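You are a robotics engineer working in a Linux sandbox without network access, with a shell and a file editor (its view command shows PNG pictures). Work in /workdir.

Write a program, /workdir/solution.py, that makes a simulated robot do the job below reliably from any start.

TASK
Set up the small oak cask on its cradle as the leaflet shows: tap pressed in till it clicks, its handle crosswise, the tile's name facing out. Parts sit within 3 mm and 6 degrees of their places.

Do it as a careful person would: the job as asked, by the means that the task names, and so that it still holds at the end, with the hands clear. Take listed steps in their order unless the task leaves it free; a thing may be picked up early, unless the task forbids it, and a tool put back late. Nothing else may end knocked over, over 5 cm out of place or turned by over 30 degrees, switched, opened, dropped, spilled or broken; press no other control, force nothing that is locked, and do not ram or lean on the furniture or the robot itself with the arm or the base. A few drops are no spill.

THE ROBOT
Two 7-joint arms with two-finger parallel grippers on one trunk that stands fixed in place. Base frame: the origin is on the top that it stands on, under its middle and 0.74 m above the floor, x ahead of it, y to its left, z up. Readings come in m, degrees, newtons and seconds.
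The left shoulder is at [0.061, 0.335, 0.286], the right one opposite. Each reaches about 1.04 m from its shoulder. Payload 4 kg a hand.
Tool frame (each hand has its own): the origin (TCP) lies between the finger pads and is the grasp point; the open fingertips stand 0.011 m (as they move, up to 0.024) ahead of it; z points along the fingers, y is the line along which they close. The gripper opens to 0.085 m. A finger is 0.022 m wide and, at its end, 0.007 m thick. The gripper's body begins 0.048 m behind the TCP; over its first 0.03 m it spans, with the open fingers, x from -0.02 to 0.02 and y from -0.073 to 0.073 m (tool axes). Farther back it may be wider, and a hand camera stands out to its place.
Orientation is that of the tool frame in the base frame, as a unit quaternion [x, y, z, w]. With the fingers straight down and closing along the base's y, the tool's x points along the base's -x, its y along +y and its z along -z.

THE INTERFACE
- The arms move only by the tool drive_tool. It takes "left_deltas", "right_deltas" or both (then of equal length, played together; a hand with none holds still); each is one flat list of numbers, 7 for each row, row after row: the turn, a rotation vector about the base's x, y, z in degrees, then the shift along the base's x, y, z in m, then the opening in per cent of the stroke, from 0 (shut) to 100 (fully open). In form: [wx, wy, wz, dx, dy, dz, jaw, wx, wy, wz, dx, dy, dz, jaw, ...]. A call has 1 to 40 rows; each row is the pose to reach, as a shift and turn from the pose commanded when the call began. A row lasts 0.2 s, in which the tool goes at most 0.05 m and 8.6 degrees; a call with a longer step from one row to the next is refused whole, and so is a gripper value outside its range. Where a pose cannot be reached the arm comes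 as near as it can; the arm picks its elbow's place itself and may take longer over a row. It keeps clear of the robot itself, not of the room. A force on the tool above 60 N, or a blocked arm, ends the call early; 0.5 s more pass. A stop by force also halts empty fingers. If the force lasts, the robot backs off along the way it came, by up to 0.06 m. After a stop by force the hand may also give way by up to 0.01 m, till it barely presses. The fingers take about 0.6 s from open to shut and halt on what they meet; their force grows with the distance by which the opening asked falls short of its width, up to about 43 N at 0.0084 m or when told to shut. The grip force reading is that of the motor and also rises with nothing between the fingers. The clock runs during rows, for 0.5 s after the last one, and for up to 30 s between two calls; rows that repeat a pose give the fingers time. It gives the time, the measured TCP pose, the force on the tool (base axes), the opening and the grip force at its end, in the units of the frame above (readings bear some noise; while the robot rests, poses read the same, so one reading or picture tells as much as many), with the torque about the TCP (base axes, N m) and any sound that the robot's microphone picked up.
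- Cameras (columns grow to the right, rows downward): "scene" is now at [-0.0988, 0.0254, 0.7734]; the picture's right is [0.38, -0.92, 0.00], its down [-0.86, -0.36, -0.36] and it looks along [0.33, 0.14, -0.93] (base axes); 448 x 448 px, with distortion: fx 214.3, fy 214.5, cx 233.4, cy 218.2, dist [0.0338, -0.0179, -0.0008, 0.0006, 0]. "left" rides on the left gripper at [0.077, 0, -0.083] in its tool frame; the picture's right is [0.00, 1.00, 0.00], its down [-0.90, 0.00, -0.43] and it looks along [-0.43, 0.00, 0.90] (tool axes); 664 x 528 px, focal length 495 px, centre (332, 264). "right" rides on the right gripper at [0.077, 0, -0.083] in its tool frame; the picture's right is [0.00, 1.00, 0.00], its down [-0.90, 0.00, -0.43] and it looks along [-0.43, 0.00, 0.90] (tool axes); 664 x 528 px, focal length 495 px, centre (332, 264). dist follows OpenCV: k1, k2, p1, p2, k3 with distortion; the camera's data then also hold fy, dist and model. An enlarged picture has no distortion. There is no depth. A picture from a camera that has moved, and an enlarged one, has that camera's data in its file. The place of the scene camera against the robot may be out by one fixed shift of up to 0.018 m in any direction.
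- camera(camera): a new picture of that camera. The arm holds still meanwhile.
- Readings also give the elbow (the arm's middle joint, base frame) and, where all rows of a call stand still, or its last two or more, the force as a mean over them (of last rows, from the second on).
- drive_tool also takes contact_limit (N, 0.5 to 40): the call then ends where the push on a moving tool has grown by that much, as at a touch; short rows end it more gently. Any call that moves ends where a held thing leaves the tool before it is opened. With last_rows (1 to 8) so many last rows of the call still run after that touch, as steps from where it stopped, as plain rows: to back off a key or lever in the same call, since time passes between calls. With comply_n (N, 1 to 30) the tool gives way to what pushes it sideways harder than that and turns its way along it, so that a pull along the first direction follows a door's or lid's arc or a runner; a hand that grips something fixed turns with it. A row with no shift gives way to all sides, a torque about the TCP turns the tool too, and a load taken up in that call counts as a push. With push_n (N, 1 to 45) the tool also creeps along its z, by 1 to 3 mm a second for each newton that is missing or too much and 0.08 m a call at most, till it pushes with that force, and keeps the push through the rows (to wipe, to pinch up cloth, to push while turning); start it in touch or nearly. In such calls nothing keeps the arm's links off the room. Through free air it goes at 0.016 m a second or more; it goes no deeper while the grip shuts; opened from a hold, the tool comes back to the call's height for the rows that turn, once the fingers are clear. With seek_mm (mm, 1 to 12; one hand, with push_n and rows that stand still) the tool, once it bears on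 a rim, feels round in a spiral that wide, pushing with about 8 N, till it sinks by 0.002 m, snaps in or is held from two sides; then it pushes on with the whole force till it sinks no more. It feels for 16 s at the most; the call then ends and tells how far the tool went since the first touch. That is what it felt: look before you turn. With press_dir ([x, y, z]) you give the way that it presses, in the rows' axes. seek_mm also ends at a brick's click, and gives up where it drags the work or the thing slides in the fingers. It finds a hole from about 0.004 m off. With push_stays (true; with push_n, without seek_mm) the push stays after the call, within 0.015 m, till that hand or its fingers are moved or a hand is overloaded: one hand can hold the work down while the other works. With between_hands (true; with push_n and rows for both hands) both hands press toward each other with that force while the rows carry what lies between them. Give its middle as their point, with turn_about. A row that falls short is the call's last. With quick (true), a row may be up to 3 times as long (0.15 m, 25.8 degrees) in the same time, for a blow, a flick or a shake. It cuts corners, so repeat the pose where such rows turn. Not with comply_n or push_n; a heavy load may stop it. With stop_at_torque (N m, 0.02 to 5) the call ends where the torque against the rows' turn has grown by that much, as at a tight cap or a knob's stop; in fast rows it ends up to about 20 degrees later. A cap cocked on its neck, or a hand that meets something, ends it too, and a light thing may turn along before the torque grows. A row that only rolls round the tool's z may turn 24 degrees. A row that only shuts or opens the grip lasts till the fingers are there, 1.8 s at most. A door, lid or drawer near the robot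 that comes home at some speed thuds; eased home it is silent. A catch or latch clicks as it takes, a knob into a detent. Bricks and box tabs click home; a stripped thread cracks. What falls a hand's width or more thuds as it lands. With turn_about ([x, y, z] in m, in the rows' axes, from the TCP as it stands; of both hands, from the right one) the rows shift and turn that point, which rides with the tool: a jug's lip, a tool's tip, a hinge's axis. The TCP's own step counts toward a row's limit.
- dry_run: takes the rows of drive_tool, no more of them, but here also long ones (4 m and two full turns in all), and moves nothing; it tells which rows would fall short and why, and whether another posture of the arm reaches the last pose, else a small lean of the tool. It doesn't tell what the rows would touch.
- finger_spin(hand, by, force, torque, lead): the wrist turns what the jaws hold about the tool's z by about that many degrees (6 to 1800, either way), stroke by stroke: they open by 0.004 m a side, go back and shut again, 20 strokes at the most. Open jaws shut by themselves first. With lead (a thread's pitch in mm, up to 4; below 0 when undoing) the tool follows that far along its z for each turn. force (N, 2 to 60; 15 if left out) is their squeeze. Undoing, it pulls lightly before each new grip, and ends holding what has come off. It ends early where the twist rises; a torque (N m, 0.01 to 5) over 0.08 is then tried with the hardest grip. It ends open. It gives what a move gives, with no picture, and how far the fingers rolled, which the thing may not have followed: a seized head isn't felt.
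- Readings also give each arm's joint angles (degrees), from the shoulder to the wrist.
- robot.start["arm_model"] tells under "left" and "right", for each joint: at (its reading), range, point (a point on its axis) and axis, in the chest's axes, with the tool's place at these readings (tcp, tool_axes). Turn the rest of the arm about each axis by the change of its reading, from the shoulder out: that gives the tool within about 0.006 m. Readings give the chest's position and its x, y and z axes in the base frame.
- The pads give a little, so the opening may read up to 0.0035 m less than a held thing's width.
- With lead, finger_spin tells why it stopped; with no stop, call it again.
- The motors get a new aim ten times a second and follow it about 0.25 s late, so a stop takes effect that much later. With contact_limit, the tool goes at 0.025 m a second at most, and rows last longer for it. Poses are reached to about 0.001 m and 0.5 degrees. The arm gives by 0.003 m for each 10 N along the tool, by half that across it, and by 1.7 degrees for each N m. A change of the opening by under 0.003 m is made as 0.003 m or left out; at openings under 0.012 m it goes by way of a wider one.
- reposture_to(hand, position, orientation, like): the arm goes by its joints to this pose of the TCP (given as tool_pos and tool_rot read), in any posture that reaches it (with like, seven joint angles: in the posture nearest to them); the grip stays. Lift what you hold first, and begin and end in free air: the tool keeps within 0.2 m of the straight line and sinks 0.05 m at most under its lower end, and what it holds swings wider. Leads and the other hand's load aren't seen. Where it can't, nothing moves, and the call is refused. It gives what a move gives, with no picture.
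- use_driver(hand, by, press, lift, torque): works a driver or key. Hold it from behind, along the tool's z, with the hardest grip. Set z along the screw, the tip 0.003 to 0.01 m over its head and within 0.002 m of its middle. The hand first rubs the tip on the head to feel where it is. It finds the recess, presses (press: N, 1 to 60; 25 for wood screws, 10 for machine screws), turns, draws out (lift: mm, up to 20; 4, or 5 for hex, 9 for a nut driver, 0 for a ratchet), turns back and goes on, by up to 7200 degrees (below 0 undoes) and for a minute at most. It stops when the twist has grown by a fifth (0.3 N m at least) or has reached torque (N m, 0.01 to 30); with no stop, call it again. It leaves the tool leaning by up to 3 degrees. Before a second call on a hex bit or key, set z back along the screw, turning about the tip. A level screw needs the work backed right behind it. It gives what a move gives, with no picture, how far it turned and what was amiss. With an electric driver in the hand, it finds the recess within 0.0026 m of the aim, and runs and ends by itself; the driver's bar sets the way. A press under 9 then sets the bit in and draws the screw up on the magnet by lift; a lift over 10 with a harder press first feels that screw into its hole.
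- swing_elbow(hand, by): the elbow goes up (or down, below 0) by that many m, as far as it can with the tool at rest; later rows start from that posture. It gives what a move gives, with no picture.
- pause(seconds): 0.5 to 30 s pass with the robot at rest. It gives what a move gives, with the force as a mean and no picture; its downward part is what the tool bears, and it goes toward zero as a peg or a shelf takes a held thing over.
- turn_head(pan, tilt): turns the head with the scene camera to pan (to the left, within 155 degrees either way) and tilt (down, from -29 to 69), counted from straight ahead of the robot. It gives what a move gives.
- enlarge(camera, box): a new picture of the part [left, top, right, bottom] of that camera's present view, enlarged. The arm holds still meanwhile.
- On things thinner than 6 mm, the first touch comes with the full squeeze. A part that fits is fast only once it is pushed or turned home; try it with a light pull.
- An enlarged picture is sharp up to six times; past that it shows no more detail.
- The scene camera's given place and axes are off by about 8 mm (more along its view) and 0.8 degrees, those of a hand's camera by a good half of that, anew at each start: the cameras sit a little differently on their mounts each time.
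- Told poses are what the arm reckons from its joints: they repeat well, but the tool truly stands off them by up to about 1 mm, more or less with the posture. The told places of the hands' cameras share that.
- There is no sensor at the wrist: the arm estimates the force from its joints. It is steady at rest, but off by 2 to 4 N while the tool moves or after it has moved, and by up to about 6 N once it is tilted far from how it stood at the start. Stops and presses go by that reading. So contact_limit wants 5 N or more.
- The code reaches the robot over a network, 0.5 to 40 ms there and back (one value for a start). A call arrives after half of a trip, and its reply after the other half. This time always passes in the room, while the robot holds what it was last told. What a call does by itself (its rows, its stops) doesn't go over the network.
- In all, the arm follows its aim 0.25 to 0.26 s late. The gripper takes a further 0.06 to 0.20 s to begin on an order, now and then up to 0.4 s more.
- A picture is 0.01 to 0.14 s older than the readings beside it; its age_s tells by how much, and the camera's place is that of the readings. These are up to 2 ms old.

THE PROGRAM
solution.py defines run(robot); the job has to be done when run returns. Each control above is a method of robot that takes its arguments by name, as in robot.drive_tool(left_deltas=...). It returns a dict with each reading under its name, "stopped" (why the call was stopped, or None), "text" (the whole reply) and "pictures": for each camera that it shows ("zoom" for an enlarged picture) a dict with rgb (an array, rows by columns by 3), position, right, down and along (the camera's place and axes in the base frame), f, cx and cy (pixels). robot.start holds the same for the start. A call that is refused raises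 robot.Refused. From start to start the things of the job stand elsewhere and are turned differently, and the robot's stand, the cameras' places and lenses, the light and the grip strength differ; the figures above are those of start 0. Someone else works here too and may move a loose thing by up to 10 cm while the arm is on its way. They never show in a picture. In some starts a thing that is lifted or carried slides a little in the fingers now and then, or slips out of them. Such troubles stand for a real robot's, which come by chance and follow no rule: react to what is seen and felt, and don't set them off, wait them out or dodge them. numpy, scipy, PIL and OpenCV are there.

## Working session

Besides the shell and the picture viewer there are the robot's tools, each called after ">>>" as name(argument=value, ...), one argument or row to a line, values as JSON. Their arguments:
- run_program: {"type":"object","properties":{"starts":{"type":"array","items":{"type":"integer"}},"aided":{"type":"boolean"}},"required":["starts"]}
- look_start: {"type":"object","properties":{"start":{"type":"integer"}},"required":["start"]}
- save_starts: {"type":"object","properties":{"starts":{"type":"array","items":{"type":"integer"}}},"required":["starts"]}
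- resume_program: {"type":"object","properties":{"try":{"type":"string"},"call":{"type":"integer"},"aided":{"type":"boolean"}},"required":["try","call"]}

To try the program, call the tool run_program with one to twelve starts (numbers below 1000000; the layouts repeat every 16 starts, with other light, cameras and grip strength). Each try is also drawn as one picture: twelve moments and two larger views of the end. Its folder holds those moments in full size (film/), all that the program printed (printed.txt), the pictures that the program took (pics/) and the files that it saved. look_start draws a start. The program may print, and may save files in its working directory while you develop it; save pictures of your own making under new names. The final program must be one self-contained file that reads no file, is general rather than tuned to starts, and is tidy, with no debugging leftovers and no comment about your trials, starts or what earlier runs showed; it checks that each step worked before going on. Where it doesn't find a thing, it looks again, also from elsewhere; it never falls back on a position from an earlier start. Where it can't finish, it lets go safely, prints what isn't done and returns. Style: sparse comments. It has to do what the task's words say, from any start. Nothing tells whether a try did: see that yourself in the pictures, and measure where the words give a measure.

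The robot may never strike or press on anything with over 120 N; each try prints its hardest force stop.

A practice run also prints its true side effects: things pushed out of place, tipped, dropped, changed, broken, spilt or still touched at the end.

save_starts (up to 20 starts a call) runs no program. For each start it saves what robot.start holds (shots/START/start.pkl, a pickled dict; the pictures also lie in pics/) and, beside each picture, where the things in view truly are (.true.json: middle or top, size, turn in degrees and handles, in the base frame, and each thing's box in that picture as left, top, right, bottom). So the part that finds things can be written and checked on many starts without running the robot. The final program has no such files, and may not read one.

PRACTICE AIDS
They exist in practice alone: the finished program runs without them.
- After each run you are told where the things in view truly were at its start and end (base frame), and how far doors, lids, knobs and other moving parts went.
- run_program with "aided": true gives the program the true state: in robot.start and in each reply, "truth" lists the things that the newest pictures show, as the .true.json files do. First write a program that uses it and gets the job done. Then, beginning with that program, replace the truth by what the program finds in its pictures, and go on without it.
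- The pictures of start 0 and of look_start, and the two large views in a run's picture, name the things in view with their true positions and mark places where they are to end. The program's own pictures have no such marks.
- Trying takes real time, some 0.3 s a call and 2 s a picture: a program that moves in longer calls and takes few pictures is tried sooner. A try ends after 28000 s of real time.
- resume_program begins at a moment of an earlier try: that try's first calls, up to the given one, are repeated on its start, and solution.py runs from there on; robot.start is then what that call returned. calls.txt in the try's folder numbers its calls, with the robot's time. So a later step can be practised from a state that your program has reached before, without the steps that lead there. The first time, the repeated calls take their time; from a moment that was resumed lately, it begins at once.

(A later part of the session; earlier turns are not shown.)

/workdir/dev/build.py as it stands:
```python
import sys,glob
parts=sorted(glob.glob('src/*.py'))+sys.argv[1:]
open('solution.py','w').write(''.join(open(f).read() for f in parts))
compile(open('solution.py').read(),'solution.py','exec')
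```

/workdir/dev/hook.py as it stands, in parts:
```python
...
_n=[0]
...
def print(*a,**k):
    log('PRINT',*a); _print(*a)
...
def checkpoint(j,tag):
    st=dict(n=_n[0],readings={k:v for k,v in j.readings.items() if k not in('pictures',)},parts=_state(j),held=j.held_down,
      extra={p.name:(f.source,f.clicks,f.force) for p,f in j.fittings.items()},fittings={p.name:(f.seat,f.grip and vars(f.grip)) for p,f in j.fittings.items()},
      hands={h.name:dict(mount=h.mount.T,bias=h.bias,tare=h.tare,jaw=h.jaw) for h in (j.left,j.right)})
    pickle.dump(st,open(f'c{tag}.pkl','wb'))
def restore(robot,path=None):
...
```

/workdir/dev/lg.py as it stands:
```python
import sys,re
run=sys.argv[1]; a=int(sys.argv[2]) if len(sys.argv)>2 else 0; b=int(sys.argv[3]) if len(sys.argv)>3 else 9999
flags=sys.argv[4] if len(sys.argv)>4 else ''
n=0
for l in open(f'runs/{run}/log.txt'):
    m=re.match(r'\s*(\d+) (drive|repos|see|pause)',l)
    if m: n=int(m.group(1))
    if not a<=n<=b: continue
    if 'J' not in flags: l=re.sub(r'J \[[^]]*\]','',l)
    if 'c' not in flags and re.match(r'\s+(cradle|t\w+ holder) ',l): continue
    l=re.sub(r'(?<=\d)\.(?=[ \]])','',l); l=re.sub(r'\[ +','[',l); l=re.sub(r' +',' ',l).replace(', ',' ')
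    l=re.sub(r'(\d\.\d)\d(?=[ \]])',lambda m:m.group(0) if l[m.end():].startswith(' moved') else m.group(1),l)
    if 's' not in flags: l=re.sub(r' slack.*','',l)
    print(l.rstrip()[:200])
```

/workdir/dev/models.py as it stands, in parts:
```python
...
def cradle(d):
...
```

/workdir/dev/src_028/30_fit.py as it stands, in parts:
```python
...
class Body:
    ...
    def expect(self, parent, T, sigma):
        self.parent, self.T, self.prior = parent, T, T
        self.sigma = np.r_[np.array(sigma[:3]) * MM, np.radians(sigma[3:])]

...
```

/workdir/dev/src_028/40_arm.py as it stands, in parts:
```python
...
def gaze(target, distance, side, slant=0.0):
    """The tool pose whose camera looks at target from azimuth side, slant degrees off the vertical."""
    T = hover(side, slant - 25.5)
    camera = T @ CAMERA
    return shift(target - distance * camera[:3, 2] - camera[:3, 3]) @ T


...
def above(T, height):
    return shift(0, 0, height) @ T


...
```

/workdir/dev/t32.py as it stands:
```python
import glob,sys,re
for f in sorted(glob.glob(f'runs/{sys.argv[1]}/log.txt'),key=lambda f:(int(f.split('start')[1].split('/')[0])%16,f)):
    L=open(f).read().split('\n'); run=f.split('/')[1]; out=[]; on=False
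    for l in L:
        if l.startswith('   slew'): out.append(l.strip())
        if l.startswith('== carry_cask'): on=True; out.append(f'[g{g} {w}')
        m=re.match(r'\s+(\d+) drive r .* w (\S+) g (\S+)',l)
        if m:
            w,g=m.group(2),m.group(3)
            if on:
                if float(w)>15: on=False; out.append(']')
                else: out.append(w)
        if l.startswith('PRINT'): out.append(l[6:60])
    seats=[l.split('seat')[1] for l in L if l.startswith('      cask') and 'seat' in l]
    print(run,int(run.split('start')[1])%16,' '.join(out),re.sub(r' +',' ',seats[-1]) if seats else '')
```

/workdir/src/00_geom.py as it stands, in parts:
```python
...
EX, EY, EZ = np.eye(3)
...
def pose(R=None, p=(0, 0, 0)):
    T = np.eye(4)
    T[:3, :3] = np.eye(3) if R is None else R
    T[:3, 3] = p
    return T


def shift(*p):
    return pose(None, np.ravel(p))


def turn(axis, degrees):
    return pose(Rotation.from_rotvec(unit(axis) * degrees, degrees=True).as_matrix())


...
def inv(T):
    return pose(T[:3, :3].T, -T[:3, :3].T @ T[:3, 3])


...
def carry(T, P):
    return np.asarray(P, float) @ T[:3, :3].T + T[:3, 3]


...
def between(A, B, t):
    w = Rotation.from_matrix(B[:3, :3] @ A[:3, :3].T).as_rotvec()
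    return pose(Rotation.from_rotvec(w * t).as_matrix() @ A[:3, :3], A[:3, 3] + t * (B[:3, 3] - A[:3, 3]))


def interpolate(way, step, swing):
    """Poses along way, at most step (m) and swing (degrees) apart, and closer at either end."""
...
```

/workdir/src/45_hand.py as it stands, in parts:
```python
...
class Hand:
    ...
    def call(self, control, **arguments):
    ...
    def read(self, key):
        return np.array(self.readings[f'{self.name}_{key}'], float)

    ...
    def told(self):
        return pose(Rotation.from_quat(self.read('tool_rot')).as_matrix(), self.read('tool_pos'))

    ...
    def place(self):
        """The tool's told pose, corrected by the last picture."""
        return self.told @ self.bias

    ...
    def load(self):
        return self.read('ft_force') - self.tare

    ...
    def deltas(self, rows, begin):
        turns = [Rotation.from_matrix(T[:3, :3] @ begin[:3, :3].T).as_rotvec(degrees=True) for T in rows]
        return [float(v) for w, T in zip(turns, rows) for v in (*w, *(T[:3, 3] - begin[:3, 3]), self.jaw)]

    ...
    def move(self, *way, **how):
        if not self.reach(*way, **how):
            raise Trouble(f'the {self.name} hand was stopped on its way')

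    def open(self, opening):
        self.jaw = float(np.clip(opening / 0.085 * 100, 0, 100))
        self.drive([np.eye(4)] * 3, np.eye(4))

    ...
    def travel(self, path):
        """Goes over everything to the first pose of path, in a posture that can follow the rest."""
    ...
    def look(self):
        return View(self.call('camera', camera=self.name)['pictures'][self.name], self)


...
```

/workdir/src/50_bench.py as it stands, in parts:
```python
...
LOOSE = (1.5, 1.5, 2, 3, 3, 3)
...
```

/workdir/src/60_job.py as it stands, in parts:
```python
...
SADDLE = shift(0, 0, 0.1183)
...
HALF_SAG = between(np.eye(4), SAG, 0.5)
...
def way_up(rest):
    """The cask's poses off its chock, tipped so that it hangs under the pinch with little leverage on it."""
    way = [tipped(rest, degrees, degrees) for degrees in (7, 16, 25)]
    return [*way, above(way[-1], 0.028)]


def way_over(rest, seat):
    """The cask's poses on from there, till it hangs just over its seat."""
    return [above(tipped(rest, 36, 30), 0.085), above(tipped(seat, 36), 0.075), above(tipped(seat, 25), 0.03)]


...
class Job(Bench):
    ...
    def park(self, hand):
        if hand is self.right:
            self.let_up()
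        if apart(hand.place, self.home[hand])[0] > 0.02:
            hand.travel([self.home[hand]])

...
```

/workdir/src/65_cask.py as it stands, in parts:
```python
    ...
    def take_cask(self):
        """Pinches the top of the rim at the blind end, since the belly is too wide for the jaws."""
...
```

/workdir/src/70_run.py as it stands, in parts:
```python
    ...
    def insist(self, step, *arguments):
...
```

>>> run_program(
  starts=[9,25,73,89,105,121,10,26,74,87,103,119],
)

```text
start 9: the program ran to its end; ended at 166 s after 78 calls; force stops 0; side effects: none; picture: runs/032_start9/film.png
truly, at the start (base frame, m): cask cradle middle [0.306, 0.152, 0.042], turned 90.0 degrees; name tile middle [0.113, -0.098, 0.034], turned 86.0 degrees; drip cup middle [0.36, -0.033, 0.015], turned 127.0 degrees; small oak cask middle [0.078, 0.157, 0.074], turned -178.0 degrees; tap handle middle [0.3, 0.492, 0.032], turned 115.0 degrees; cask bung middle [0.277, 0.542, 0.031], turned 115.0 degrees; wooden tap middle [0.334, 0.417, 0.028], turned -155.0 degrees; tap holder middle [0.308, 0.474, 0.012], turned 115.0 degrees; tile holder middle [0.115, -0.069, 0.012], turned 86.0 degrees; cask chock middle [0.078, 0.157, 0.02], turned 92.0 degrees
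truly, at the end (base frame, m): cask cradle middle [0.306, 0.153, 0.042], turned 90.0 degrees; name tile middle [0.373, 0.12, 0.034], turned 90.0 degrees; drip cup middle [0.286, 0.237, 0.027], turned 128.0 degrees; small oak cask middle [0.285, 0.119, 0.118], turned 180.0 degrees; tap handle middle [0.3, 0.492, 0.032], turned 115.0 degrees; cask bung middle [0.277, 0.542, 0.031], turned 115.0 degrees; wooden tap middle [0.334, 0.417, 0.028], turned -155.0 degrees; tap holder middle [0.308, 0.474, 0.012], turned 115.0 degrees; cask chock middle [0.079, 0.156, 0.02], turned 92.0 degrees; tile holder middle [0.115, -0.069, 0.012], turned 86.0 degrees

start 25: the program ran to its end; ended at 218 s after 97 calls; force stops 0; side effects: none; picture: runs/032_start25/film.png
truly, at the start (base frame, m): cask cradle middle [0.306, 0.153, 0.042], turned 90.0 degrees; name tile middle [0.113, -0.098, 0.034], turned 86.0 degrees; drip cup middle [0.36, -0.033, 0.015], turned 127.0 degrees; small oak cask middle [0.078, 0.158, 0.074], turned -178.0 degrees; tap handle middle [0.3, 0.492, 0.032], turned 115.0 degrees; cask bung middle [0.277, 0.542, 0.031], turned 115.0 degrees; wooden tap middle [0.334, 0.417, 0.028], turned -155.0 degrees; tap holder middle [0.308, 0.474, 0.012], turned 115.0 degrees; tile holder middle [0.115, -0.068, 0.012], turned 86.0 degrees; cask chock middle [0.078, 0.158, 0.02], turned 92.0 degrees
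truly, at the end (base frame, m): cask cradle middle [0.306, 0.153, 0.042], turned 90.0 degrees; name tile middle [0.373, 0.12, 0.034], turned 89.0 degrees; drip cup middle [0.285, 0.237, 0.027], turned 124.0 degrees; small oak cask middle [0.285, 0.119, 0.118], turned -180.0 degrees; tap handle middle [0.3, 0.492, 0.032], turned 115.0 degrees; cask bung middle [0.277, 0.542, 0.031], turned 115.0 degrees; wooden tap middle [0.334, 0.417, 0.028], turned -155.0 degrees; tap holder middle [0.308, 0.474, 0.012], turned 115.0 degrees; tile holder middle [0.115, -0.068, 0.012], turned 86.0 degrees; cask chock middle [0.063, 0.163, 0.02], turned 88.0 degrees
Trying again: the right hand was stopped on its way.

start 73: the program ran to its end; ended at 165 s after 78 calls; force stops 0; side effects: none; picture: runs/032_start73/film.png
truly, at the start (base frame, m): cask cradle middle [0.306, 0.152, 0.042], turned 90.0 degrees; name tile middle [0.113, -0.098, 0.034], turned 86.0 degrees; drip cup middle [0.36, -0.033, 0.015], turned 127.0 degrees; small oak cask middle [0.078, 0.157, 0.074], turned -178.0 degrees; tap handle middle [0.3, 0.492, 0.032], turned 115.0 degrees; cask bung middle [0.277, 0.542, 0.031], turned 115.0 degrees; vent peg middle [0.119, -0.024, 0.033], turned 86.0 degrees; wooden tap middle [0.334, 0.417, 0.028], turned -155.0 degrees; tap holder middle [0.308, 0.474, 0.012], turned 115.0 degrees; tile holder middle [0.115, -0.069, 0.012], turned 86.0 degrees; cask chock middle [0.078, 0.157, 0.02], turned 92.0 degrees
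truly, at the end (base frame, m): cask cradle middle [0.306, 0.153, 0.042], turned 90.0 degrees; name tile middle [0.373, 0.121, 0.034], turned 89.0 degrees; drip cup middle [0.285, 0.236, 0.027], turned 128.0 degrees; small oak cask middle [0.285, 0.119, 0.118], turned -180.0 degrees; tap handle middle [0.3, 0.492, 0.032], turned 115.0 degrees; cask bung middle [0.277, 0.542, 0.031], turned 115.0 degrees; vent peg middle [0.119, -0.024, 0.033], turned 86.0 degrees; wooden tap middle [0.334, 0.417, 0.028], turned -155.0 degrees; tap holder middle [0.308, 0.474, 0.012], turned 115.0 degrees; cask chock middle [0.079, 0.156, 0.02], turned 92.0 degrees; tile holder middle [0.115, -0.069, 0.012], turned 86.0 degrees

start 89: the program ran to its end; ended at 167 s after 78 calls; force stops 0; side effects: none; picture: runs/032_start89/film.png
truly, at the start (base frame, m): cask cradle middle [0.306, 0.153, 0.042], turned 90.0 degrees; name tile middle [0.113, -0.098, 0.034], turned 86.0 degrees; drip cup middle [0.36, -0.033, 0.015], turned 127.0 degrees; small oak cask middle [0.078, 0.158, 0.074], turned -178.0 degrees; tap handle middle [0.3, 0.492, 0.032], turned 115.0 degrees; cask bung middle [0.277, 0.542, 0.031], turned 115.0 degrees; wooden tap middle [0.334, 0.417, 0.028], turned -155.0 degrees; tap holder middle [0.308, 0.474, 0.012], turned 115.0 degrees; tile holder middle [0.115, -0.068, 0.012], turned 86.0 degrees
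truly, at the end (base frame, m): cask cradle middle [0.306, 0.153, 0.042], turned 90.0 degrees; name tile middle [0.372, 0.12, 0.034], turned 89.0 degrees; drip cup middle [0.285, 0.237, 0.027], turned 127.0 degrees; small oak cask middle [0.285, 0.118, 0.118], turned 180.0 degrees; tap handle middle [0.3, 0.492, 0.032], turned 115.0 degrees; cask bung middle [0.277, 0.542, 0.031], turned 115.0 degrees; wooden tap middle [0.334, 0.417, 0.028], turned -155.0 degrees; tap holder middle [0.308, 0.474, 0.012], turned 115.0 degrees; cask chock middle [0.078, 0.156, 0.02], turned 92.0 degrees; tile holder middle [0.115, -0.068, 0.012], turned 86.0 degrees

start 105: the program ran to its end; ended at 163 s after 77 calls; force stops 0; side effects: none; picture: runs/032_start105/film.png
truly, at the start (base frame, m): cask cradle middle [0.306, 0.152, 0.042], turned 90.0 degrees; name tile middle [0.113, -0.098, 0.034], turned 86.0 degrees; drip cup middle [0.36, -0.033, 0.015], turned 127.0 degrees; small oak cask middle [0.078, 0.157, 0.074], turned -178.0 degrees; tap handle middle [0.3, 0.492, 0.032], turned 115.0 degrees; cask bung middle [0.277, 0.542, 0.031], turned 115.0 degrees; wooden tap middle [0.334, 0.417, 0.028], turned -155.0 degrees; tap holder middle [0.308, 0.474, 0.012], turned 115.0 degrees; tile holder middle [0.115, -0.069, 0.012], turned 86.0 degrees
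truly, at the end (base frame, m): cask cradle middle [0.306, 0.153, 0.042], turned 90.0 degrees; name tile middle [0.373, 0.12, 0.034], turned 91.0 degrees; drip cup middle [0.286, 0.237, 0.027], turned 129.0 degrees; small oak cask middle [0.285, 0.118, 0.118], turned -180.0 degrees; tap handle middle [0.3, 0.492, 0.032], turned 115.0 degrees; cask bung middle [0.277, 0.542, 0.031], turned 115.0 degrees; wooden tap middle [0.334, 0.417, 0.028], turned -155.0 degrees; tap holder middle [0.308, 0.474, 0.012], turned 115.0 degrees; cask chock middle [0.079, 0.156, 0.02], turned 92.0 degrees; tile holder middle [0.115, -0.069, 0.012], turned 86.0 degrees

start 121: the program ran to its end; ended at 166 s after 78 calls; force stops 0; side effects: none; picture: runs/032_start121/film.png
truly, at the start (base frame, m): cask cradle middle [0.306, 0.153, 0.042], turned 90.0 degrees; name tile middle [0.113, -0.098, 0.034], turned 86.0 degrees; drip cup middle [0.36, -0.033, 0.015], turned 127.0 degrees; small oak cask middle [0.078, 0.158, 0.074], turned -178.0 degrees; tap handle middle [0.3, 0.492, 0.032], turned 115.0 degrees; cask bung middle [0.277, 0.542, 0.031], turned 115.0 degrees; vent peg middle [0.119, -0.024, 0.033], turned 86.0 degrees; wooden tap middle [0.334, 0.417, 0.028], turned -155.0 degrees; tap holder middle [0.308, 0.474, 0.012], turned 115.0 degrees; tile holder middle [0.115, -0.068, 0.012], turned 86.0 degrees; cask chock middle [0.078, 0.158, 0.02], turned 92.0 degrees
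truly, at the end (base frame, m): cask cradle middle [0.306, 0.153, 0.042], turned 90.0 degrees; name tile middle [0.373, 0.12, 0.034], turned 90.0 degrees; drip cup middle [0.284, 0.236, 0.027], turned 130.0 degrees; small oak cask middle [0.285, 0.119, 0.118], turned -180.0 degrees; tap handle middle [0.3, 0.492, 0.032], turned 115.0 degrees; cask bung middle [0.277, 0.542, 0.031], turned 115.0 degrees; vent peg middle [0.119, -0.024, 0.033], turned 86.0 degrees; wooden tap middle [0.334, 0.417, 0.028], turned -155.0 degrees; tap holder middle [0.308, 0.474, 0.012], turned 115.0 degrees; cask chock middle [0.079, 0.156, 0.02], turned 92.0 degrees; tile holder middle [0.115, -0.068, 0.012], turned 86.0 degrees

start 10: the program ran to its end; ended at 168 s after 77 calls; force stops 0; side effects: none; picture: runs/032_start10/film.png
truly, at the start (base frame, m): cask cradle middle [0.306, 0.153, 0.042], turned 90.0 degrees; name tile middle [0.148, -0.173, 0.034], turned 110.0 degrees; drip cup middle [0.351, -0.119, 0.015], turned 103.0 degrees; small oak cask middle [0.103, 0.151, 0.074], turned -163.0 degrees; tap handle middle [0.262, 0.435, 0.032], turned 125.0 degrees; cask bung middle [0.231, 0.48, 0.031], turned 125.0 degrees; vent peg middle [0.122, -0.102, 0.033], turned 110.0 degrees; wooden tap middle [0.309, 0.367, 0.028], turned -145.0 degrees; tap holder middle [0.273, 0.418, 0.012], turned 125.0 degrees; tile holder middle [0.137, -0.145, 0.012], turned 110.0 degrees; cask chock middle [0.103, 0.151, 0.02], turned 107.0 degrees
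truly, at the end (base frame, m): cask cradle middle [0.306, 0.153, 0.042], turned 90.0 degrees; name tile middle [0.373, 0.121, 0.034], turned 89.0 degrees; drip cup middle [0.286, 0.237, 0.027], turned 104.0 degrees; small oak cask middle [0.285, 0.119, 0.118], turned -180.0 degrees; tap handle middle [0.262, 0.435, 0.032], turned 125.0 degrees; cask bung middle [0.231, 0.48, 0.031], turned 125.0 degrees; vent peg middle [0.122, -0.102, 0.033], turned 110.0 degrees; wooden tap middle [0.309, 0.367, 0.028], turned -145.0 degrees; tap holder middle [0.273, 0.418, 0.012], turned 125.0 degrees; tile holder middle [0.137, -0.145, 0.012], turned 110.0 degrees; cask chock middle [0.105, 0.149, 0.02], turned 107.0 degrees

start 26: the program ran to its end; ended at 168 s after 77 calls; force stops 0; side effects: none; picture: runs/032_start26/film.png
truly, at the start (base frame, m): cask cradle middle [0.306, 0.152, 0.042], turned 90.0 degrees; name tile middle [0.148, -0.173, 0.034], turned 110.0 degrees; drip cup middle [0.351, -0.119, 0.015], turned 103.0 degrees; small oak cask middle [0.103, 0.151, 0.074], turned -163.0 degrees; tap handle middle [0.262, 0.435, 0.032], turned 125.0 degrees; cask bung middle [0.231, 0.48, 0.031], turned 125.0 degrees; wooden tap middle [0.309, 0.366, 0.028], turned -145.0 degrees; tap holder middle [0.273, 0.418, 0.012], turned 125.0 degrees; tile holder middle [0.137, -0.145, 0.012], turned 110.0 degrees; cask chock middle [0.103, 0.151, 0.02], turned 107.0 degrees
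truly, at the end (base frame, m): cask cradle middle [0.306, 0.153, 0.042], turned 90.0 degrees; name tile middle [0.373, 0.121, 0.034], turned 90.0 degrees; drip cup middle [0.285, 0.237, 0.027], turned 106.0 degrees; small oak cask middle [0.285, 0.119, 0.118], turned -180.0 degrees; tap handle middle [0.262, 0.435, 0.032], turned 125.0 degrees; cask bung middle [0.231, 0.48, 0.031], turned 125.0 degrees; vent peg middle [0.122, -0.103, 0.033], turned 110.0 degrees; wooden tap middle [0.309, 0.366, 0.028], turned -145.0 degrees; tap holder middle [0.273, 0.418, 0.012], turned 125.0 degrees; tile holder middle [0.137, -0.145, 0.012], turned 110.0 degrees; cask chock middle [0.105, 0.149, 0.02], turned 107.0 degrees

start 74: the program ran to its end; ended at 168 s after 77 calls; force stops 0; side effects: none; picture: runs/032_start74/film.png
truly, at the start (base frame, m): cask cradle middle [0.306, 0.153, 0.042], turned 90.0 degrees; name tile middle [0.148, -0.173, 0.034], turned 110.0 degrees; drip cup middle [0.351, -0.119, 0.015], turned 103.0 degrees; small oak cask middle [0.103, 0.151, 0.074], turned -163.0 degrees; tap handle middle [0.262, 0.435, 0.032], turned 125.0 degrees; cask bung middle [0.231, 0.48, 0.031], turned 125.0 degrees; wooden tap middle [0.309, 0.367, 0.028], turned -145.0 degrees; tap holder middle [0.273, 0.418, 0.012], turned 125.0 degrees; tile holder middle [0.137, -0.145, 0.012], turned 110.0 degrees; cask chock middle [0.103, 0.151, 0.02], turned 107.0 degrees
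truly, at the end (base frame, m): cask cradle middle [0.306, 0.153, 0.042], turned 90.0 degrees; name tile middle [0.373, 0.122, 0.034], turned 90.0 degrees; drip cup middle [0.285, 0.237, 0.027], turned 104.0 degrees; small oak cask middle [0.285, 0.12, 0.118], turned -180.0 degrees; tap handle middle [0.262, 0.435, 0.032], turned 125.0 degrees; cask bung middle [0.231, 0.48, 0.031], turned 125.0 degrees; vent peg middle [0.122, -0.102, 0.033], turned 110.0 degrees; wooden tap middle [0.309, 0.367, 0.028], turned -145.0 degrees; tap holder middle [0.273, 0.418, 0.012], turned 125.0 degrees; tile holder middle [0.137, -0.145, 0.012], turned 110.0 degrees; cask chock middle [0.105, 0.15, 0.02], turned 106.0 degrees

start 87: the program ran to its end; ended at 172 s after 81 calls; force stops 0; side effects: none; picture: runs/032_start87/film.png
truly, at the start (base frame, m): cask cradle middle [0.256, 0.202, 0.042], turned 90.0 degrees; name tile middle [0.167, -0.083, 0.034], turned 88.0 degrees; drip cup middle [0.304, -0.044, 0.015], turned 69.0 degrees; small oak cask middle [0.053, 0.16, 0.074], turned -159.0 degrees; tap handle middle [0.198, 0.466, 0.032], turned 127.0 degrees; cask bung middle [0.165, 0.51, 0.031], turned 127.0 degrees; vent peg middle [0.169, -0.008, 0.033], turned 88.0 degrees; wooden tap middle [0.248, 0.4, 0.028], turned -143.0 degrees; tap holder middle [0.21, 0.45, 0.012], turned 127.0 degrees; tile holder middle [0.168, -0.053, 0.012], turned 88.0 degrees
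truly, at the end (base frame, m): cask cradle middle [0.256, 0.203, 0.042], turned 90.0 degrees; name tile middle [0.323, 0.171, 0.034], turned 90.0 degrees; drip cup middle [0.235, 0.286, 0.027], turned 67.0 degrees; small oak cask middle [0.235, 0.169, 0.118], turned 180.0 degrees; tap handle middle [0.198, 0.466, 0.032], turned 127.0 degrees; cask bung middle [0.165, 0.51, 0.031], turned 127.0 degrees; vent peg middle [0.169, -0.008, 0.033], turned 88.0 degrees; wooden tap middle [0.248, 0.4, 0.028], turned -143.0 degrees; tap holder middle [0.21, 0.45, 0.012], turned 127.0 degrees; cask chock middle [0.053, 0.159, 0.02], turned 111.0 degrees; tile holder middle [0.168, -0.053, 0.012], turned 88.0 degrees

start 103: the program ran to its end; ended at 167 s after 78 calls; force stops 0; side effects: none; picture: runs/032_start103/film.png
truly, at the start (base frame, m): cask cradle middle [0.256, 0.202, 0.042], turned 90.0 degrees; name tile middle [0.167, -0.083, 0.034], turned 88.0 degrees; drip cup middle [0.304, -0.044, 0.015], turned 69.0 degrees; small oak cask middle [0.053, 0.16, 0.074], turned -159.0 degrees; tap handle middle [0.198, 0.466, 0.032], turned 127.0 degrees; cask bung middle [0.165, 0.51, 0.031], turned 127.0 degrees; vent peg middle [0.169, -0.008, 0.033], turned 88.0 degrees; wooden tap middle [0.248, 0.4, 0.028], turned -143.0 degrees; tap holder middle [0.21, 0.45, 0.012], turned 127.0 degrees; tile holder middle [0.168, -0.053, 0.012], turned 88.0 degrees
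truly, at the end (base frame, m): cask cradle middle [0.256, 0.203, 0.042], turned 90.0 degrees; name tile middle [0.323, 0.17, 0.034], turned 89.0 degrees; drip cup middle [0.235, 0.287, 0.027], turned 72.0 degrees; small oak cask middle [0.235, 0.168, 0.118], turned 180.0 degrees; cask bung middle [0.165, 0.51, 0.031], turned 127.0 degrees; vent peg middle [0.169, -0.008, 0.033], turned 88.0 degrees; wooden tap middle [0.248, 0.4, 0.028], turned -143.0 degrees; tap holder middle [0.21, 0.45, 0.012], turned 127.0 degrees; cask chock middle [0.054, 0.158, 0.02], turned 110.0 degrees; tile holder middle [0.168, -0.053, 0.012], turned 88.0 degrees

start 119: the program ran to its end; ended at 165 s after 77 calls; force stops 0; side effects: none; picture: runs/032_start119/film.png
truly, at the start (base frame, m): cask cradle middle [0.256, 0.203, 0.042], turned 90.0 degrees; name tile middle [0.167, -0.083, 0.034], turned 89.0 degrees; drip cup middle [0.304, -0.044, 0.015], turned 69.0 degrees; small oak cask middle [0.053, 0.16, 0.074], turned -159.0 degrees; tap handle middle [0.198, 0.466, 0.032], turned 127.0 degrees; cask bung middle [0.165, 0.51, 0.031], turned 127.0 degrees; vent peg middle [0.169, -0.008, 0.033], turned 89.0 degrees; wooden tap middle [0.248, 0.401, 0.028], turned -143.0 degrees; tile holder middle [0.168, -0.053, 0.012], turned 89.0 degrees; tap holder middle [0.21, 0.45, 0.012], turned 127.0 degrees; cask chock middle [0.053, 0.16, 0.02], turned 111.0 degrees
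truly, at the end (base frame, m): cask cradle middle [0.256, 0.203, 0.042], turned 90.0 degrees; name tile middle [0.324, 0.17, 0.034], turned 90.0 degrees; drip cup middle [0.235, 0.286, 0.027], turned 68.0 degrees; small oak cask middle [0.235, 0.169, 0.118], turned -180.0 degrees; tap handle middle [0.198, 0.466, 0.032], turned 127.0 degrees; vent peg middle [0.169, -0.008, 0.033], turned 89.0 degrees; wooden tap middle [0.248, 0.401, 0.028], turned -143.0 degrees; tap holder middle [0.21, 0.45, 0.012], turned 127.0 degrees; cask chock middle [0.054, 0.159, 0.02], turned 111.0 degrees; tile holder middle [0.168, -0.053, 0.012], turned 89.0 degrees
```

```bash
cd /workdir && python3 dev/t32.py '032*'; python3 dev/lg.py 032_start25 55 110 | cut -c1-170 | grep -v repos
```

```text
032_start103 7 slew 30 [g49.3 10.1 9.7 9.7 9.7 9.7 9.1 ]  [ 0.29 -1.66 -0.21 -0.32 0.71 -0.15]
032_start119 7 slew 30 [g57.1 9.9 9.6 8.4 8.1 8.1 8.1 ]  [ 0.33 -0.23 -0.16 -0.14 0.37 -0.03]
032_start87 7 slew 30 [g55.6 10.0 9.6 9.6 9.6 9.2 9.2 ]  [ 0.26 -0.8 -0.19 -0.22 0.6 -0.08]
032_start105 9 slew 35 [g46.1 10.1 10.1 9.7 9.7 9.7 9.7 ]  [ 0.27 -1.3 -0.2 -0.28 0.87 -0.14]
032_start121 9 slew 35 [g52.6 9.9 9.5 9.5 9.5 9.5 9.5 ]  [ 0.27 -0.97 -0.21 -0.17 0.65 -0.08]
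032_start25 9 slew 35 [g52.7 10.1 10.1 0.0 ] Trying again: the right hand was stopped on its way. slew 55 [g51.6 10.5 10.1 10.1 9.7 9.7 9.7 ]  [ 0.22 -0.46 -0.23 -0.13 -0.65 -0.12]
032_start73 9 slew 35 [g46.6 10.0 10.0 9.6 9.6 9.6 9.6 ]  [ 0.33 -0.63 -0.25 -0.11 0.56 -0.07]
032_start89 9 slew 35 [g44.4 9.9 9.5 9.5 9.5 9.5 9.5 ]  [ 0.26 -1.53 -0.22 -0.33 0.78 -0.14]
032_start9 9 slew 35 [g46.6 9.9 9.9 9.5 9.5 9.5 9.5 ]  [ 0.12 -1.05 -0.15 -0.24 0.66 -0.11]
032_start10 10 slew 30 [g52.1 10.0 9.5 9.5 9.5 9.5 9.5 ]  [ 0.37 -0.97 -0.19 -0.18 1.02 -0.11]
032_start26 10 slew 30 [g46.5 10.0 9.6 9.6 9.6 9.6 9.6 ]  [ 0.38 -1.28 -0.22 -0.31 0.81 -0.1 ]
032_start74 10 slew 30 [g48.8 10.0 9.6 9.6 9.6 9.6 9.6 ]  [ 0.17 -0.82 -0.22 -0.17 0.77 -0.11]
 57 drive r [99.1 43.5 197.7] F [2.5 0.8 0.3] [0.5 1.3 0.2] w 23.8 g 0.0
58 see r
 cask 0.73 moved [1.1 0.3 0 -0.0 0 -0.2]
 59 drive r [91.4 44 123.1] F [2.5 0.8 0.2] [0.0 0.8 1.0] w 23.8 g 0.1
60 see r
 cask 0.77 moved [-0.8 0.0 0 -0 0 0.2]
 61 drive r [90.4 67.7 123.1] F [2.5 0.8 0.4] [-0.5 0.0 0.4] w 23.8 g 0.0
62 see r
 cask 0.70 moved [0.0 1.1 0 0 0 -0.0]
 63 drive r [90.3 68.6 123.1] F [2.5 0.8 0.4] [-0.3 1.6 0.6] w 10.1 g 52.7
== carry_cask 63
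 64 drive r [89.3 101.1 203.9] F [2.4 0.7 0.3] [-0.3 0.6 -5.0] w 10.1 g 51.8
 65 drive r [94.6 128.5 281.6] F [2.4 0.8 0.3] [-0.3 0.9 0.4] w 0.0 g 41.9 STOP stopped in row 7 (right hand): the held thing left the tool; the commanded pose is now the
!! TROUBLE in carry_cask the right hand was stopped on its way
 66 drive r [94.6 128.5 281.6] F [2.4 0.8 0.3] [-0.7 1.0 0.5] w 24.2 g 0.1
 67 drive r [96.1 106.3 301.8] F [2.4 0.7 0.3] [-1.6 0.5 0.9] w 24.2 g 0.0
!! TROUBLE in seat_cask the right hand was stopped on its way
PRINT Trying again: the right hand was stopped on its way.
== recover 67
== find_again cask 69
71 see r
 cask 0.15 moved [0 0 0 0 0 0]
71 see r
 cask 0.14 moved [0.5 -0.2 0 0 -0 0.1] seat [0 0 0 0 0 0]
71 see r
 cask 0.86 moved [0.1 -0.0 1.9 -1.2 3.2 -0.0]
== seat_cask 72
== take_cask 72
== plan_cask 72
 slew 55
 73 drive r [399.9 -249.6 299.9] F [1.0 -0.8 0.7] [0.0 0.0 -0.3] w 24.2 g 0.0
 76 drive r [75.2 46 201.5] F [1.6 0.3 -0.7] [0.2 1.4 0.3] w 24.2 g 0.0
77 see r
 cask 0.74 moved [1.5 0.4 1.0 0 1.4 -0.4 ]
 78 drive r [78.4 46.7 125.4] F [1.7 0.4 -0.8] [0.3 0.3 -0.3] w 24.2 g 0.0
79 see r
 cask 0.87 moved [0.4 -0.1 -0.7 0.1 1.0 0.2 ]
 80 drive r [73.7 70.9 126.1] F [1.6 0.4 -0.8] [0.4 1.1 0.2] w 24.2 g 0.1
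81 see r
 cask 0.96 moved [-0.4 0.8 -0.1 -0.2 3.0 0.3]
 82 drive r [73.8 70.9 126.4] F [1.7 0.4 -0.8] [0.6 1.8 1.1] w 10.5 g 51.6
== carry_cask 82
 83 drive r [83.5 104.2 205.1] F [1.7 0.4 -0.9] [-1.5 1.3 -6.2] w 10.1 g 51.5
 84 drive r [290.1 88.5 244.2] F [1.7 0.3 -0.9] [0.0 1.3 -5.9] w 10.1 g 51.8
85 see l
 cask 0.84 moved [3.9 1.8 2.7 1.3 1.4 -0.0] inhand [62.8 61.4 51.1]
 86 drive r [286.3 42.6 181.4] F [1.8 0.4 -0.9] [-1.0 1.7 -1.8] w 9.7 g 51.7
87 see l
 cask 0.84 moved [-0.8 -2.4 -3.2 -2.5 0.4 -0.0] inhand [64 59.4 52.8]
 88 drive r [286.5 29.9 165.3] F [1.7 0.3 -1.0] [-2.0 1.3 -0.6] w 9.7 g 51.6
 89 drive r [286.4 28.9 163 ] F [1.7 0.3 -0.9] [-1.0 -1.3 2.3] w 9.7 g 51.7
 90 drive r [286.5 28.6 163.8] F [1.7 0.4 -1.0] [0.2 0.5 1.2] w 23.8 g 0.1
 91 drive r [286.3 -1.2 163.2] F [1.7 0.4 -1.0] [-0.9 2.7 0.2] w 24.2 g 0.1
92 see l
 cask 0.85 moved [0.4 -0.5 0.0 -0.2 -1.5 -0.3] seat [-0.3 -1.3 -0.9 -0.2 -1.3 -0.0]
== inspect cask 92
 93 drive r [285.7 -1.2 290.3] F [1.7 0.4 -1.1] [0.0 1.7 -0.6] w 24.2 g 0.1
 95 drive l [343.7 286.6 297.7] F [1.7 0.4 -1.0] [-0.6 -0.2 -0.9] w 85.0 g 0.0
97 see l
 cask 0.89 moved [0.3 0.3 0.7 0.0 0.7 0.1] seat [0.2 -0.4 -0.2 -0.1 -0.6 -0.1]
```

```bash
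cd /workdir && for f in runs/032_start{9,25,73,89,105,121,87,103,119} runs/028_start57 runs/031_start57 runs/023_start41; do echo $f $(grep -B1 -m1 '== carry_cask' $f/log.txt | head -1 | cut -c1-130); done; cat dev/t19.py; python3 dev/t19.py '032*' | cut -c1-200; python3 dev/t19.py '028*' | cut -c1-200
```

```text
runs/032_start9 63 drive r [ 90.7 68.2 123.5] F [1.3, -2.0, -1.8] [1.4, -0.4, -0.8] w 9.9 g 46.6 J [ 26 74 -9 132 -86 78 115]
runs/032_start25 63 drive r [ 90.3 68.6 123.1] F [2.5, 0.8, 0.4] [-0.3, 1.6, 0.6] w 10.1 g 52.7 J [ 26 75 -10 132 -86 78 116]
runs/032_start73 63 drive r [ 89.6 66.9 123.2] F [1.2, 0.3, -0.5] [-1.6, -0.6, 1.4] w 10.0 g 46.6 J [ 27 74 -9 133 -87 79 116]
runs/032_start89 63 drive r [ 91.3 66.8 123.1] F [0.0, -0.2, 0.4] [1.2, 0.1, -0.4] w 9.9 g 44.4 J [ 26 74 -9 133 -86 78 116]
runs/032_start105 62 drive r [ 89.4 68. 123.1] F [0.4, 0.6, 0.6] [-1.3, 1.0, 0.0] w 10.1 g 46.1 J [ 27 74 -9 133 -87 79 116]
runs/032_start121 63 drive r [ 91.6 67.1 123.4] F [0.1, -0.3, 0.4] [-2.1, 1.6, 3.3] w 9.9 g 52.6 J [ 26 74 -9 133 -87 78 116]
runs/032_start87 66 drive r [ 91.7 77.5 123.1] F [-1.2, 0.7, 0.6] [0.0, 1.3, 1.4] w 10.0 g 55.6 J [ 33 70 -6 119 -75 82 97]
runs/032_start103 63 drive r [ 93.1 77.6 123.1] F [-0.7, 1.6, 0.7] [-1.5, 0.6, 1.2] w 10.1 g 49.3 J [ 33 70 -6 120 -75 82 98]
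runs/032_start119 62 drive r [ 93.5 77.2 123.1] F [0.5, 3.1, 0.9] [0.8, 0.1, 1.6] w 9.9 g 57.1 J [ 32 70 -6 119 -75 82 98]
runs/028_start57 66 drive r [ 89.7 67.1 123.3] F [0.1, -0.2, 0.1] [3.2, -0.9, 1.6] w 10.0 g 50.2 J [ 27 78 -8 137 -92 82 123]
runs/031_start57 66 drive r [ 90.3 67.9 123.2] F [0.1, 0.7, -0.6] [2.2, -1.1, 1.0] w 10.0 g 50.5 J [ 27 75 -9 132 -86 79 116]
runs/023_start41
exec(open('dev/lib.py').read())
cur=None
for run,n,s in shots(sys.argv[1]):
    if run!=cur: print('\n'+run,end=': '); cur=run
    for w in s['wanted']:
        if s['before'][w]['parent'] in('left','right'):
            A,B=s['before'][w]['T'],s['after'][w]['T']; d=(B[:3,3]-A[:3,3])*1e3; a=apart(A,B)[1]
            if np.linalg.norm(d)>(4 if w=='cask' else 1.8) or a>3: print(w,n,d.round(0),round(a),end='; ')

032_start10: cask 67 [-1.  3. -3.] 3; 
032_start103: 
032_start105: tile 25 [1. 0. 4.] 1; cask 65 [ 4. -2.  1.] 1; 
032_start119: cask 65 [ 6. -1.  4.] 2; 
032_start121: 
032_start25: cask 85 [ 4. -2. -2.] 2; cask 87 [-3.  3. -1.] 3; 
032_start26: tile 25 [ 1.  0. -1.] 1; 
032_start73: cask 66 [ 4. -1.  1.] 2; 
032_start74: cask 65 [ 4. -2.  1.] 2; 
032_start87: 
032_start89: 
032_start9: 

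028_start46: tap 96 [-1. -0.  2.] 1; 
028_start57: 
028_start58: handle 131 [ 2. -0.  3.] 0; 
028_start59: 
028_start60: 
028_start61: tile 29 [-1. -0.  4.] 1; bung 214 [-3. -0.  2.] 3; vent peg 243 [-1. -0.  2.] 1; vent peg 245 [-1. -0.  1.] 0; 
028_start62: 
028_start63: 
028_start64: 
028_start65: 
028_start71: 
028_start72: tile 29 [0. 0. 2.] 4; bung 204 [ 0.  0. -3.] 1; 
```

```bash
cd /workdir && cat > dev/e33.py <<'E'

def run(robot):
    j=restore(robot,glob_ckpt('032_start25',51))
    s=pickle.load(open('/workdir/runs/032_start25/s062.pkl','rb'))
    h=j.right; h.jaw=0; h.bias=np.eye(4); j.readings['right_aim']=h.read('tool_pos')
    rest=s['after']['cask']['T']; pinch=inv(way_up(rest)[-1])@h.place
    def say(): print(j.readings['time'],np.round(h.told[:3,3]*1e3,1),h.read('ft_force'),h.read('torque'),h.width,h.read('finger_force'))
    try:
        for k in range(3): h.call('pause',seconds=2); say()
        A,B=way_up(rest)[-1],way_over(rest,j.cradle.T@SADDLE)[0]
        for t in np.linspace(0,1,9)[1:]:
            h.move(between(A,B,t)@pinch,step=0.015,swing=3); say()
            if t in(0.5,1): h.look()
        C=way_over(rest,j.cradle.T@SADDLE)[1]
        for t in np.linspace(0,1,5)[1:]:
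            h.move(between(B,C,t)@pinch,step=0.015,swing=3); say()
    except Trouble as e: print(e); say()
def glob_ckpt(run,n):
    import glob
    return min(glob.glob(f'/workdir/runs/{run}/c[0-9]*.pkl'),key=lambda f:abs(int(f[-7:-4])-n))
E
python3 dev/build.py dev/hook.py dev/e33.py; sed -n 62,66p runs/032_start25/calls.txt; ls runs/032_start25/c0*
```

```text
62 132.4 s camera
63 134.1 s drive_tool
64 138.0 s drive_tool
65 139.8 s drive_tool
66 141.1 s drive_tool
runs/032_start25/c016.pkl
runs/032_start25/c024.pkl
runs/032_start25/c034.pkl
runs/032_start25/c043.pkl
runs/032_start25/c052.pkl
runs/032_start25/c067.pkl
runs/032_start25/c072.pkl
```

>>> resume_program(
  try="032_start25",
  call=64,
)

```text
start 25: the program ran to its end; ended at 151 s after 10 calls; force stops 0; side effects: none; picture: runs/033_start25/film.png
truly, at the start (base frame, m): cask cradle middle [0.306, 0.153, 0.042], turned 90.0 degrees; name tile middle [0.113, -0.098, 0.034], turned 86.0 degrees; drip cup middle [0.36, -0.033, 0.015], turned 127.0 degrees; small oak cask middle [0.078, 0.158, 0.074], turned -178.0 degrees; tap handle middle [0.3, 0.492, 0.032], turned 115.0 degrees; cask bung middle [0.277, 0.542, 0.031], turned 115.0 degrees; wooden tap middle [0.334, 0.417, 0.028], turned -155.0 degrees; tap holder middle [0.308, 0.474, 0.012], turned 115.0 degrees; tile holder middle [0.115, -0.068, 0.012], turned 86.0 degrees; cask chock middle [0.078, 0.158, 0.02], turned 92.0 degrees
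truly, at the end (base frame, m): cask cradle middle [0.306, 0.153, 0.042], turned 90.0 degrees; name tile middle [0.373, 0.12, 0.034], turned 89.0 degrees; drip cup middle [0.285, 0.237, 0.027], turned 124.0 degrees; small oak cask middle [0.074, 0.155, 0.075], turned -179.0 degrees; tap handle middle [0.3, 0.492, 0.032], turned 115.0 degrees; cask bung middle [0.277, 0.542, 0.031], turned 115.0 degrees; wooden tap middle [0.334, 0.417, 0.028], turned -155.0 degrees; cask chock middle [0.074, 0.159, 0.02], turned 91.0 degrees; tile holder middle [0.115, -0.068, 0.012], turned 86.0 degrees; cask leaflet middle [-0.13, 0.306, 0.133], turned 90.0 degrees; tap holder middle [0.308, 0.474, 0.012], turned 115.0 degrees
140.5 [ 89.  101.  203.6] [-0.4  0.5 -5.1] [-0.1  -0.17  0.08] 0.0101 51.7
143.1 [ 89.  101.  203.6] [-0.5  0.5 -5. ] [-0.11 -0.19  0.07] 0.0101 52.1
145.6 [ 89.  101.  203.6] [-0.4  0.5 -5.1] [-0.09 -0.17  0.08] 0.0101 52.1
146.5 [ 89.  103.8 214.5] [-0.6 -0.3 -5.3] [-0.07 -0.2   0.09] 0.0101 51.3
147.4 [ 88.5 108.3 223.1] [-0.7 -0.1 -4.8] [-0.21 -0.15 -0.07] 0.0101 51.9
148.3 [ 88.1 111.  233.6] [ 0.2  0.1 -5.3] [-0.07 -0.28  0.19] 0.0101 51.4
149.2 [ 89.  114.7 242.6] [-1.6  0.2 -4.5] [-0.19 -0.32  0.03] 0.0101 51.8
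150.2 [ 88.3 118.3 252.1] [-1.3 -1.  -5.2] [-0.13 -0.38 -0.05] 0.0101 52.1
the right hand was stopped on its way
151.2 [ 88.4 122.1 262.1] [-1.   0.7  0.3] [ 0.19 -0.24 -0.01] 0.0 41.9
```

```bash
cd /workdir && python3 - <<'E'
s=open('dev/e33.py').read()
a=s.index('        for k in range(3)'); b=s.index('    except Trouble')
s=s[:a]+'''        h.move(shift(0.005,-0.015,0.005)@h.place,step=0.01); say()
        for k in range(10):
            h.move(shift(0.001,-0.001,0.01)@h.place,step=0.01); say()
        h.look()
        for k in range(6):
            h.move(pose((rest@turn(EX,-3)@inv(rest)@h.place)[:3,:3],h.place[:3,3]),swing=2); say()
        h.look()
'''+s[b:]
open('dev/e33.py','w').write(s)
E
python3 dev/build.py dev/hook.py dev/e33.py
```

```text
(no output)
```

>>> resume_program(
  try="032_start25",
  call=64,
)

```text
start 25: the program ran to its end; ended at 145 s after 5 calls; force stops 0; side effects: none; picture: runs/034_start25/film.png
truly, at the start (base frame, m): cask cradle middle [0.306, 0.153, 0.042], turned 90.0 degrees; name tile middle [0.113, -0.098, 0.034], turned 86.0 degrees; drip cup middle [0.36, -0.033, 0.015], turned 127.0 degrees; small oak cask middle [0.078, 0.158, 0.074], turned -178.0 degrees; tap handle middle [0.3, 0.492, 0.032], turned 115.0 degrees; cask bung middle [0.277, 0.542, 0.031], turned 115.0 degrees; wooden tap middle [0.334, 0.417, 0.028], turned -155.0 degrees; tap holder middle [0.308, 0.474, 0.012], turned 115.0 degrees; tile holder middle [0.115, -0.068, 0.012], turned 86.0 degrees; cask chock middle [0.078, 0.158, 0.02], turned 92.0 degrees
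truly, at the end (base frame, m): cask cradle middle [0.306, 0.153, 0.042], turned 90.0 degrees; name tile middle [0.373, 0.12, 0.034], turned 89.0 degrees; drip cup middle [0.285, 0.237, 0.027], turned 124.0 degrees; small oak cask middle [0.09, 0.085, 0.078], turned -176.0 degrees; tap handle middle [0.3, 0.492, 0.032], turned 115.0 degrees; cask bung middle [0.277, 0.542, 0.031], turned 115.0 degrees; vent peg middle [0.119, -0.024, 0.033], turned 86.0 degrees; wooden tap middle [0.334, 0.417, 0.028], turned -155.0 degrees; cask chock middle [0.084, 0.156, 0.02], turned 94.0 degrees; tile holder middle [0.115, -0.069, 0.012], turned 86.0 degrees; tap holder middle [0.308, 0.474, 0.012], turned 115.0 degrees; cask leaflet middle [-0.13, 0.306, 0.133], turned 90.0 degrees
139.5 [ 93.5  86.  208.8] [-1.7  1.4 -5.8] [-0.23 -0.21  0.17] 0.0101 51.9
141.0 [ 95.   85.4 219.4] [-1.4  1.  -6.1] [-0.07 -0.15 -0.07] 0.0101 52.0
142.5 [ 96.1  84.5 229.2] [-1.5  1.  -4.3] [-0.28 -0.41  0.01] 0.0101 51.5
144.1 [ 96.7  83.6 239.7] [-0.8  0.2 -4.8] [-0.16 -0.18  0.13] 0.0101 51.6
the right hand was stopped on its way
145.4 [ 98.2  82.7 250.2] [0.2 0.6 0.5] [-0.01 -0.23  0.29] 0.0 42.1
```

```bash
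cd /workdir && cat > dev/e35.py <<'E'

def run(robot):
    j=Job(robot)
    j.insist(j.look_round); j.insist(j.fit_part,j.tile); j.insist(j.fit_part,j.cup); j.take_cask()
    h,cask=j.right,j.cask
    rest,pinch=cask.place,inv(h.place)@cask.place; seat=j.cradle.T@SADDLE
    h.move(*(T@inv(pinch@HALF_SAG) for T in way_up(rest)),step=0.007,swing=2.5)
    rows=interpolate([h.place,*(T@inv(pinch@HALF_SAG) for T in way_over(rest,seat))],0.015,3)
    rng=np.random.default_rng(int(robot.start['pictures']['left']['rgb'].sum()))
    k=int(rng.uniform(0.2,0.95)*len(rows)); print('drop at',k,'of',len(rows),np.round(rows[k][:3,3]*1e3))
    d=h.deltas(rows[:k+2],h.place)
    for i in range(k,min(k+2,len(rows))): d[7*i+6]=30
    h.jaw=30; h.call('drive_tool',right_deltas=d); h.call('pause',seconds=2)
    cask.expect(None,above(between(rest,seat,k/len(rows)),0.05),LOOSE)
    checkpoint(j,f'{_n[0]:03d}'); print('call',_n[0])
    j.park(j.left); h.travel([gaze(carry(between(rest,seat,0.5),(0,0,-0.09)),0.5,70,0)]); h.look()
E
python3 dev/build.py dev/hook.py dev/e35.py
```

```text
(no output)
```

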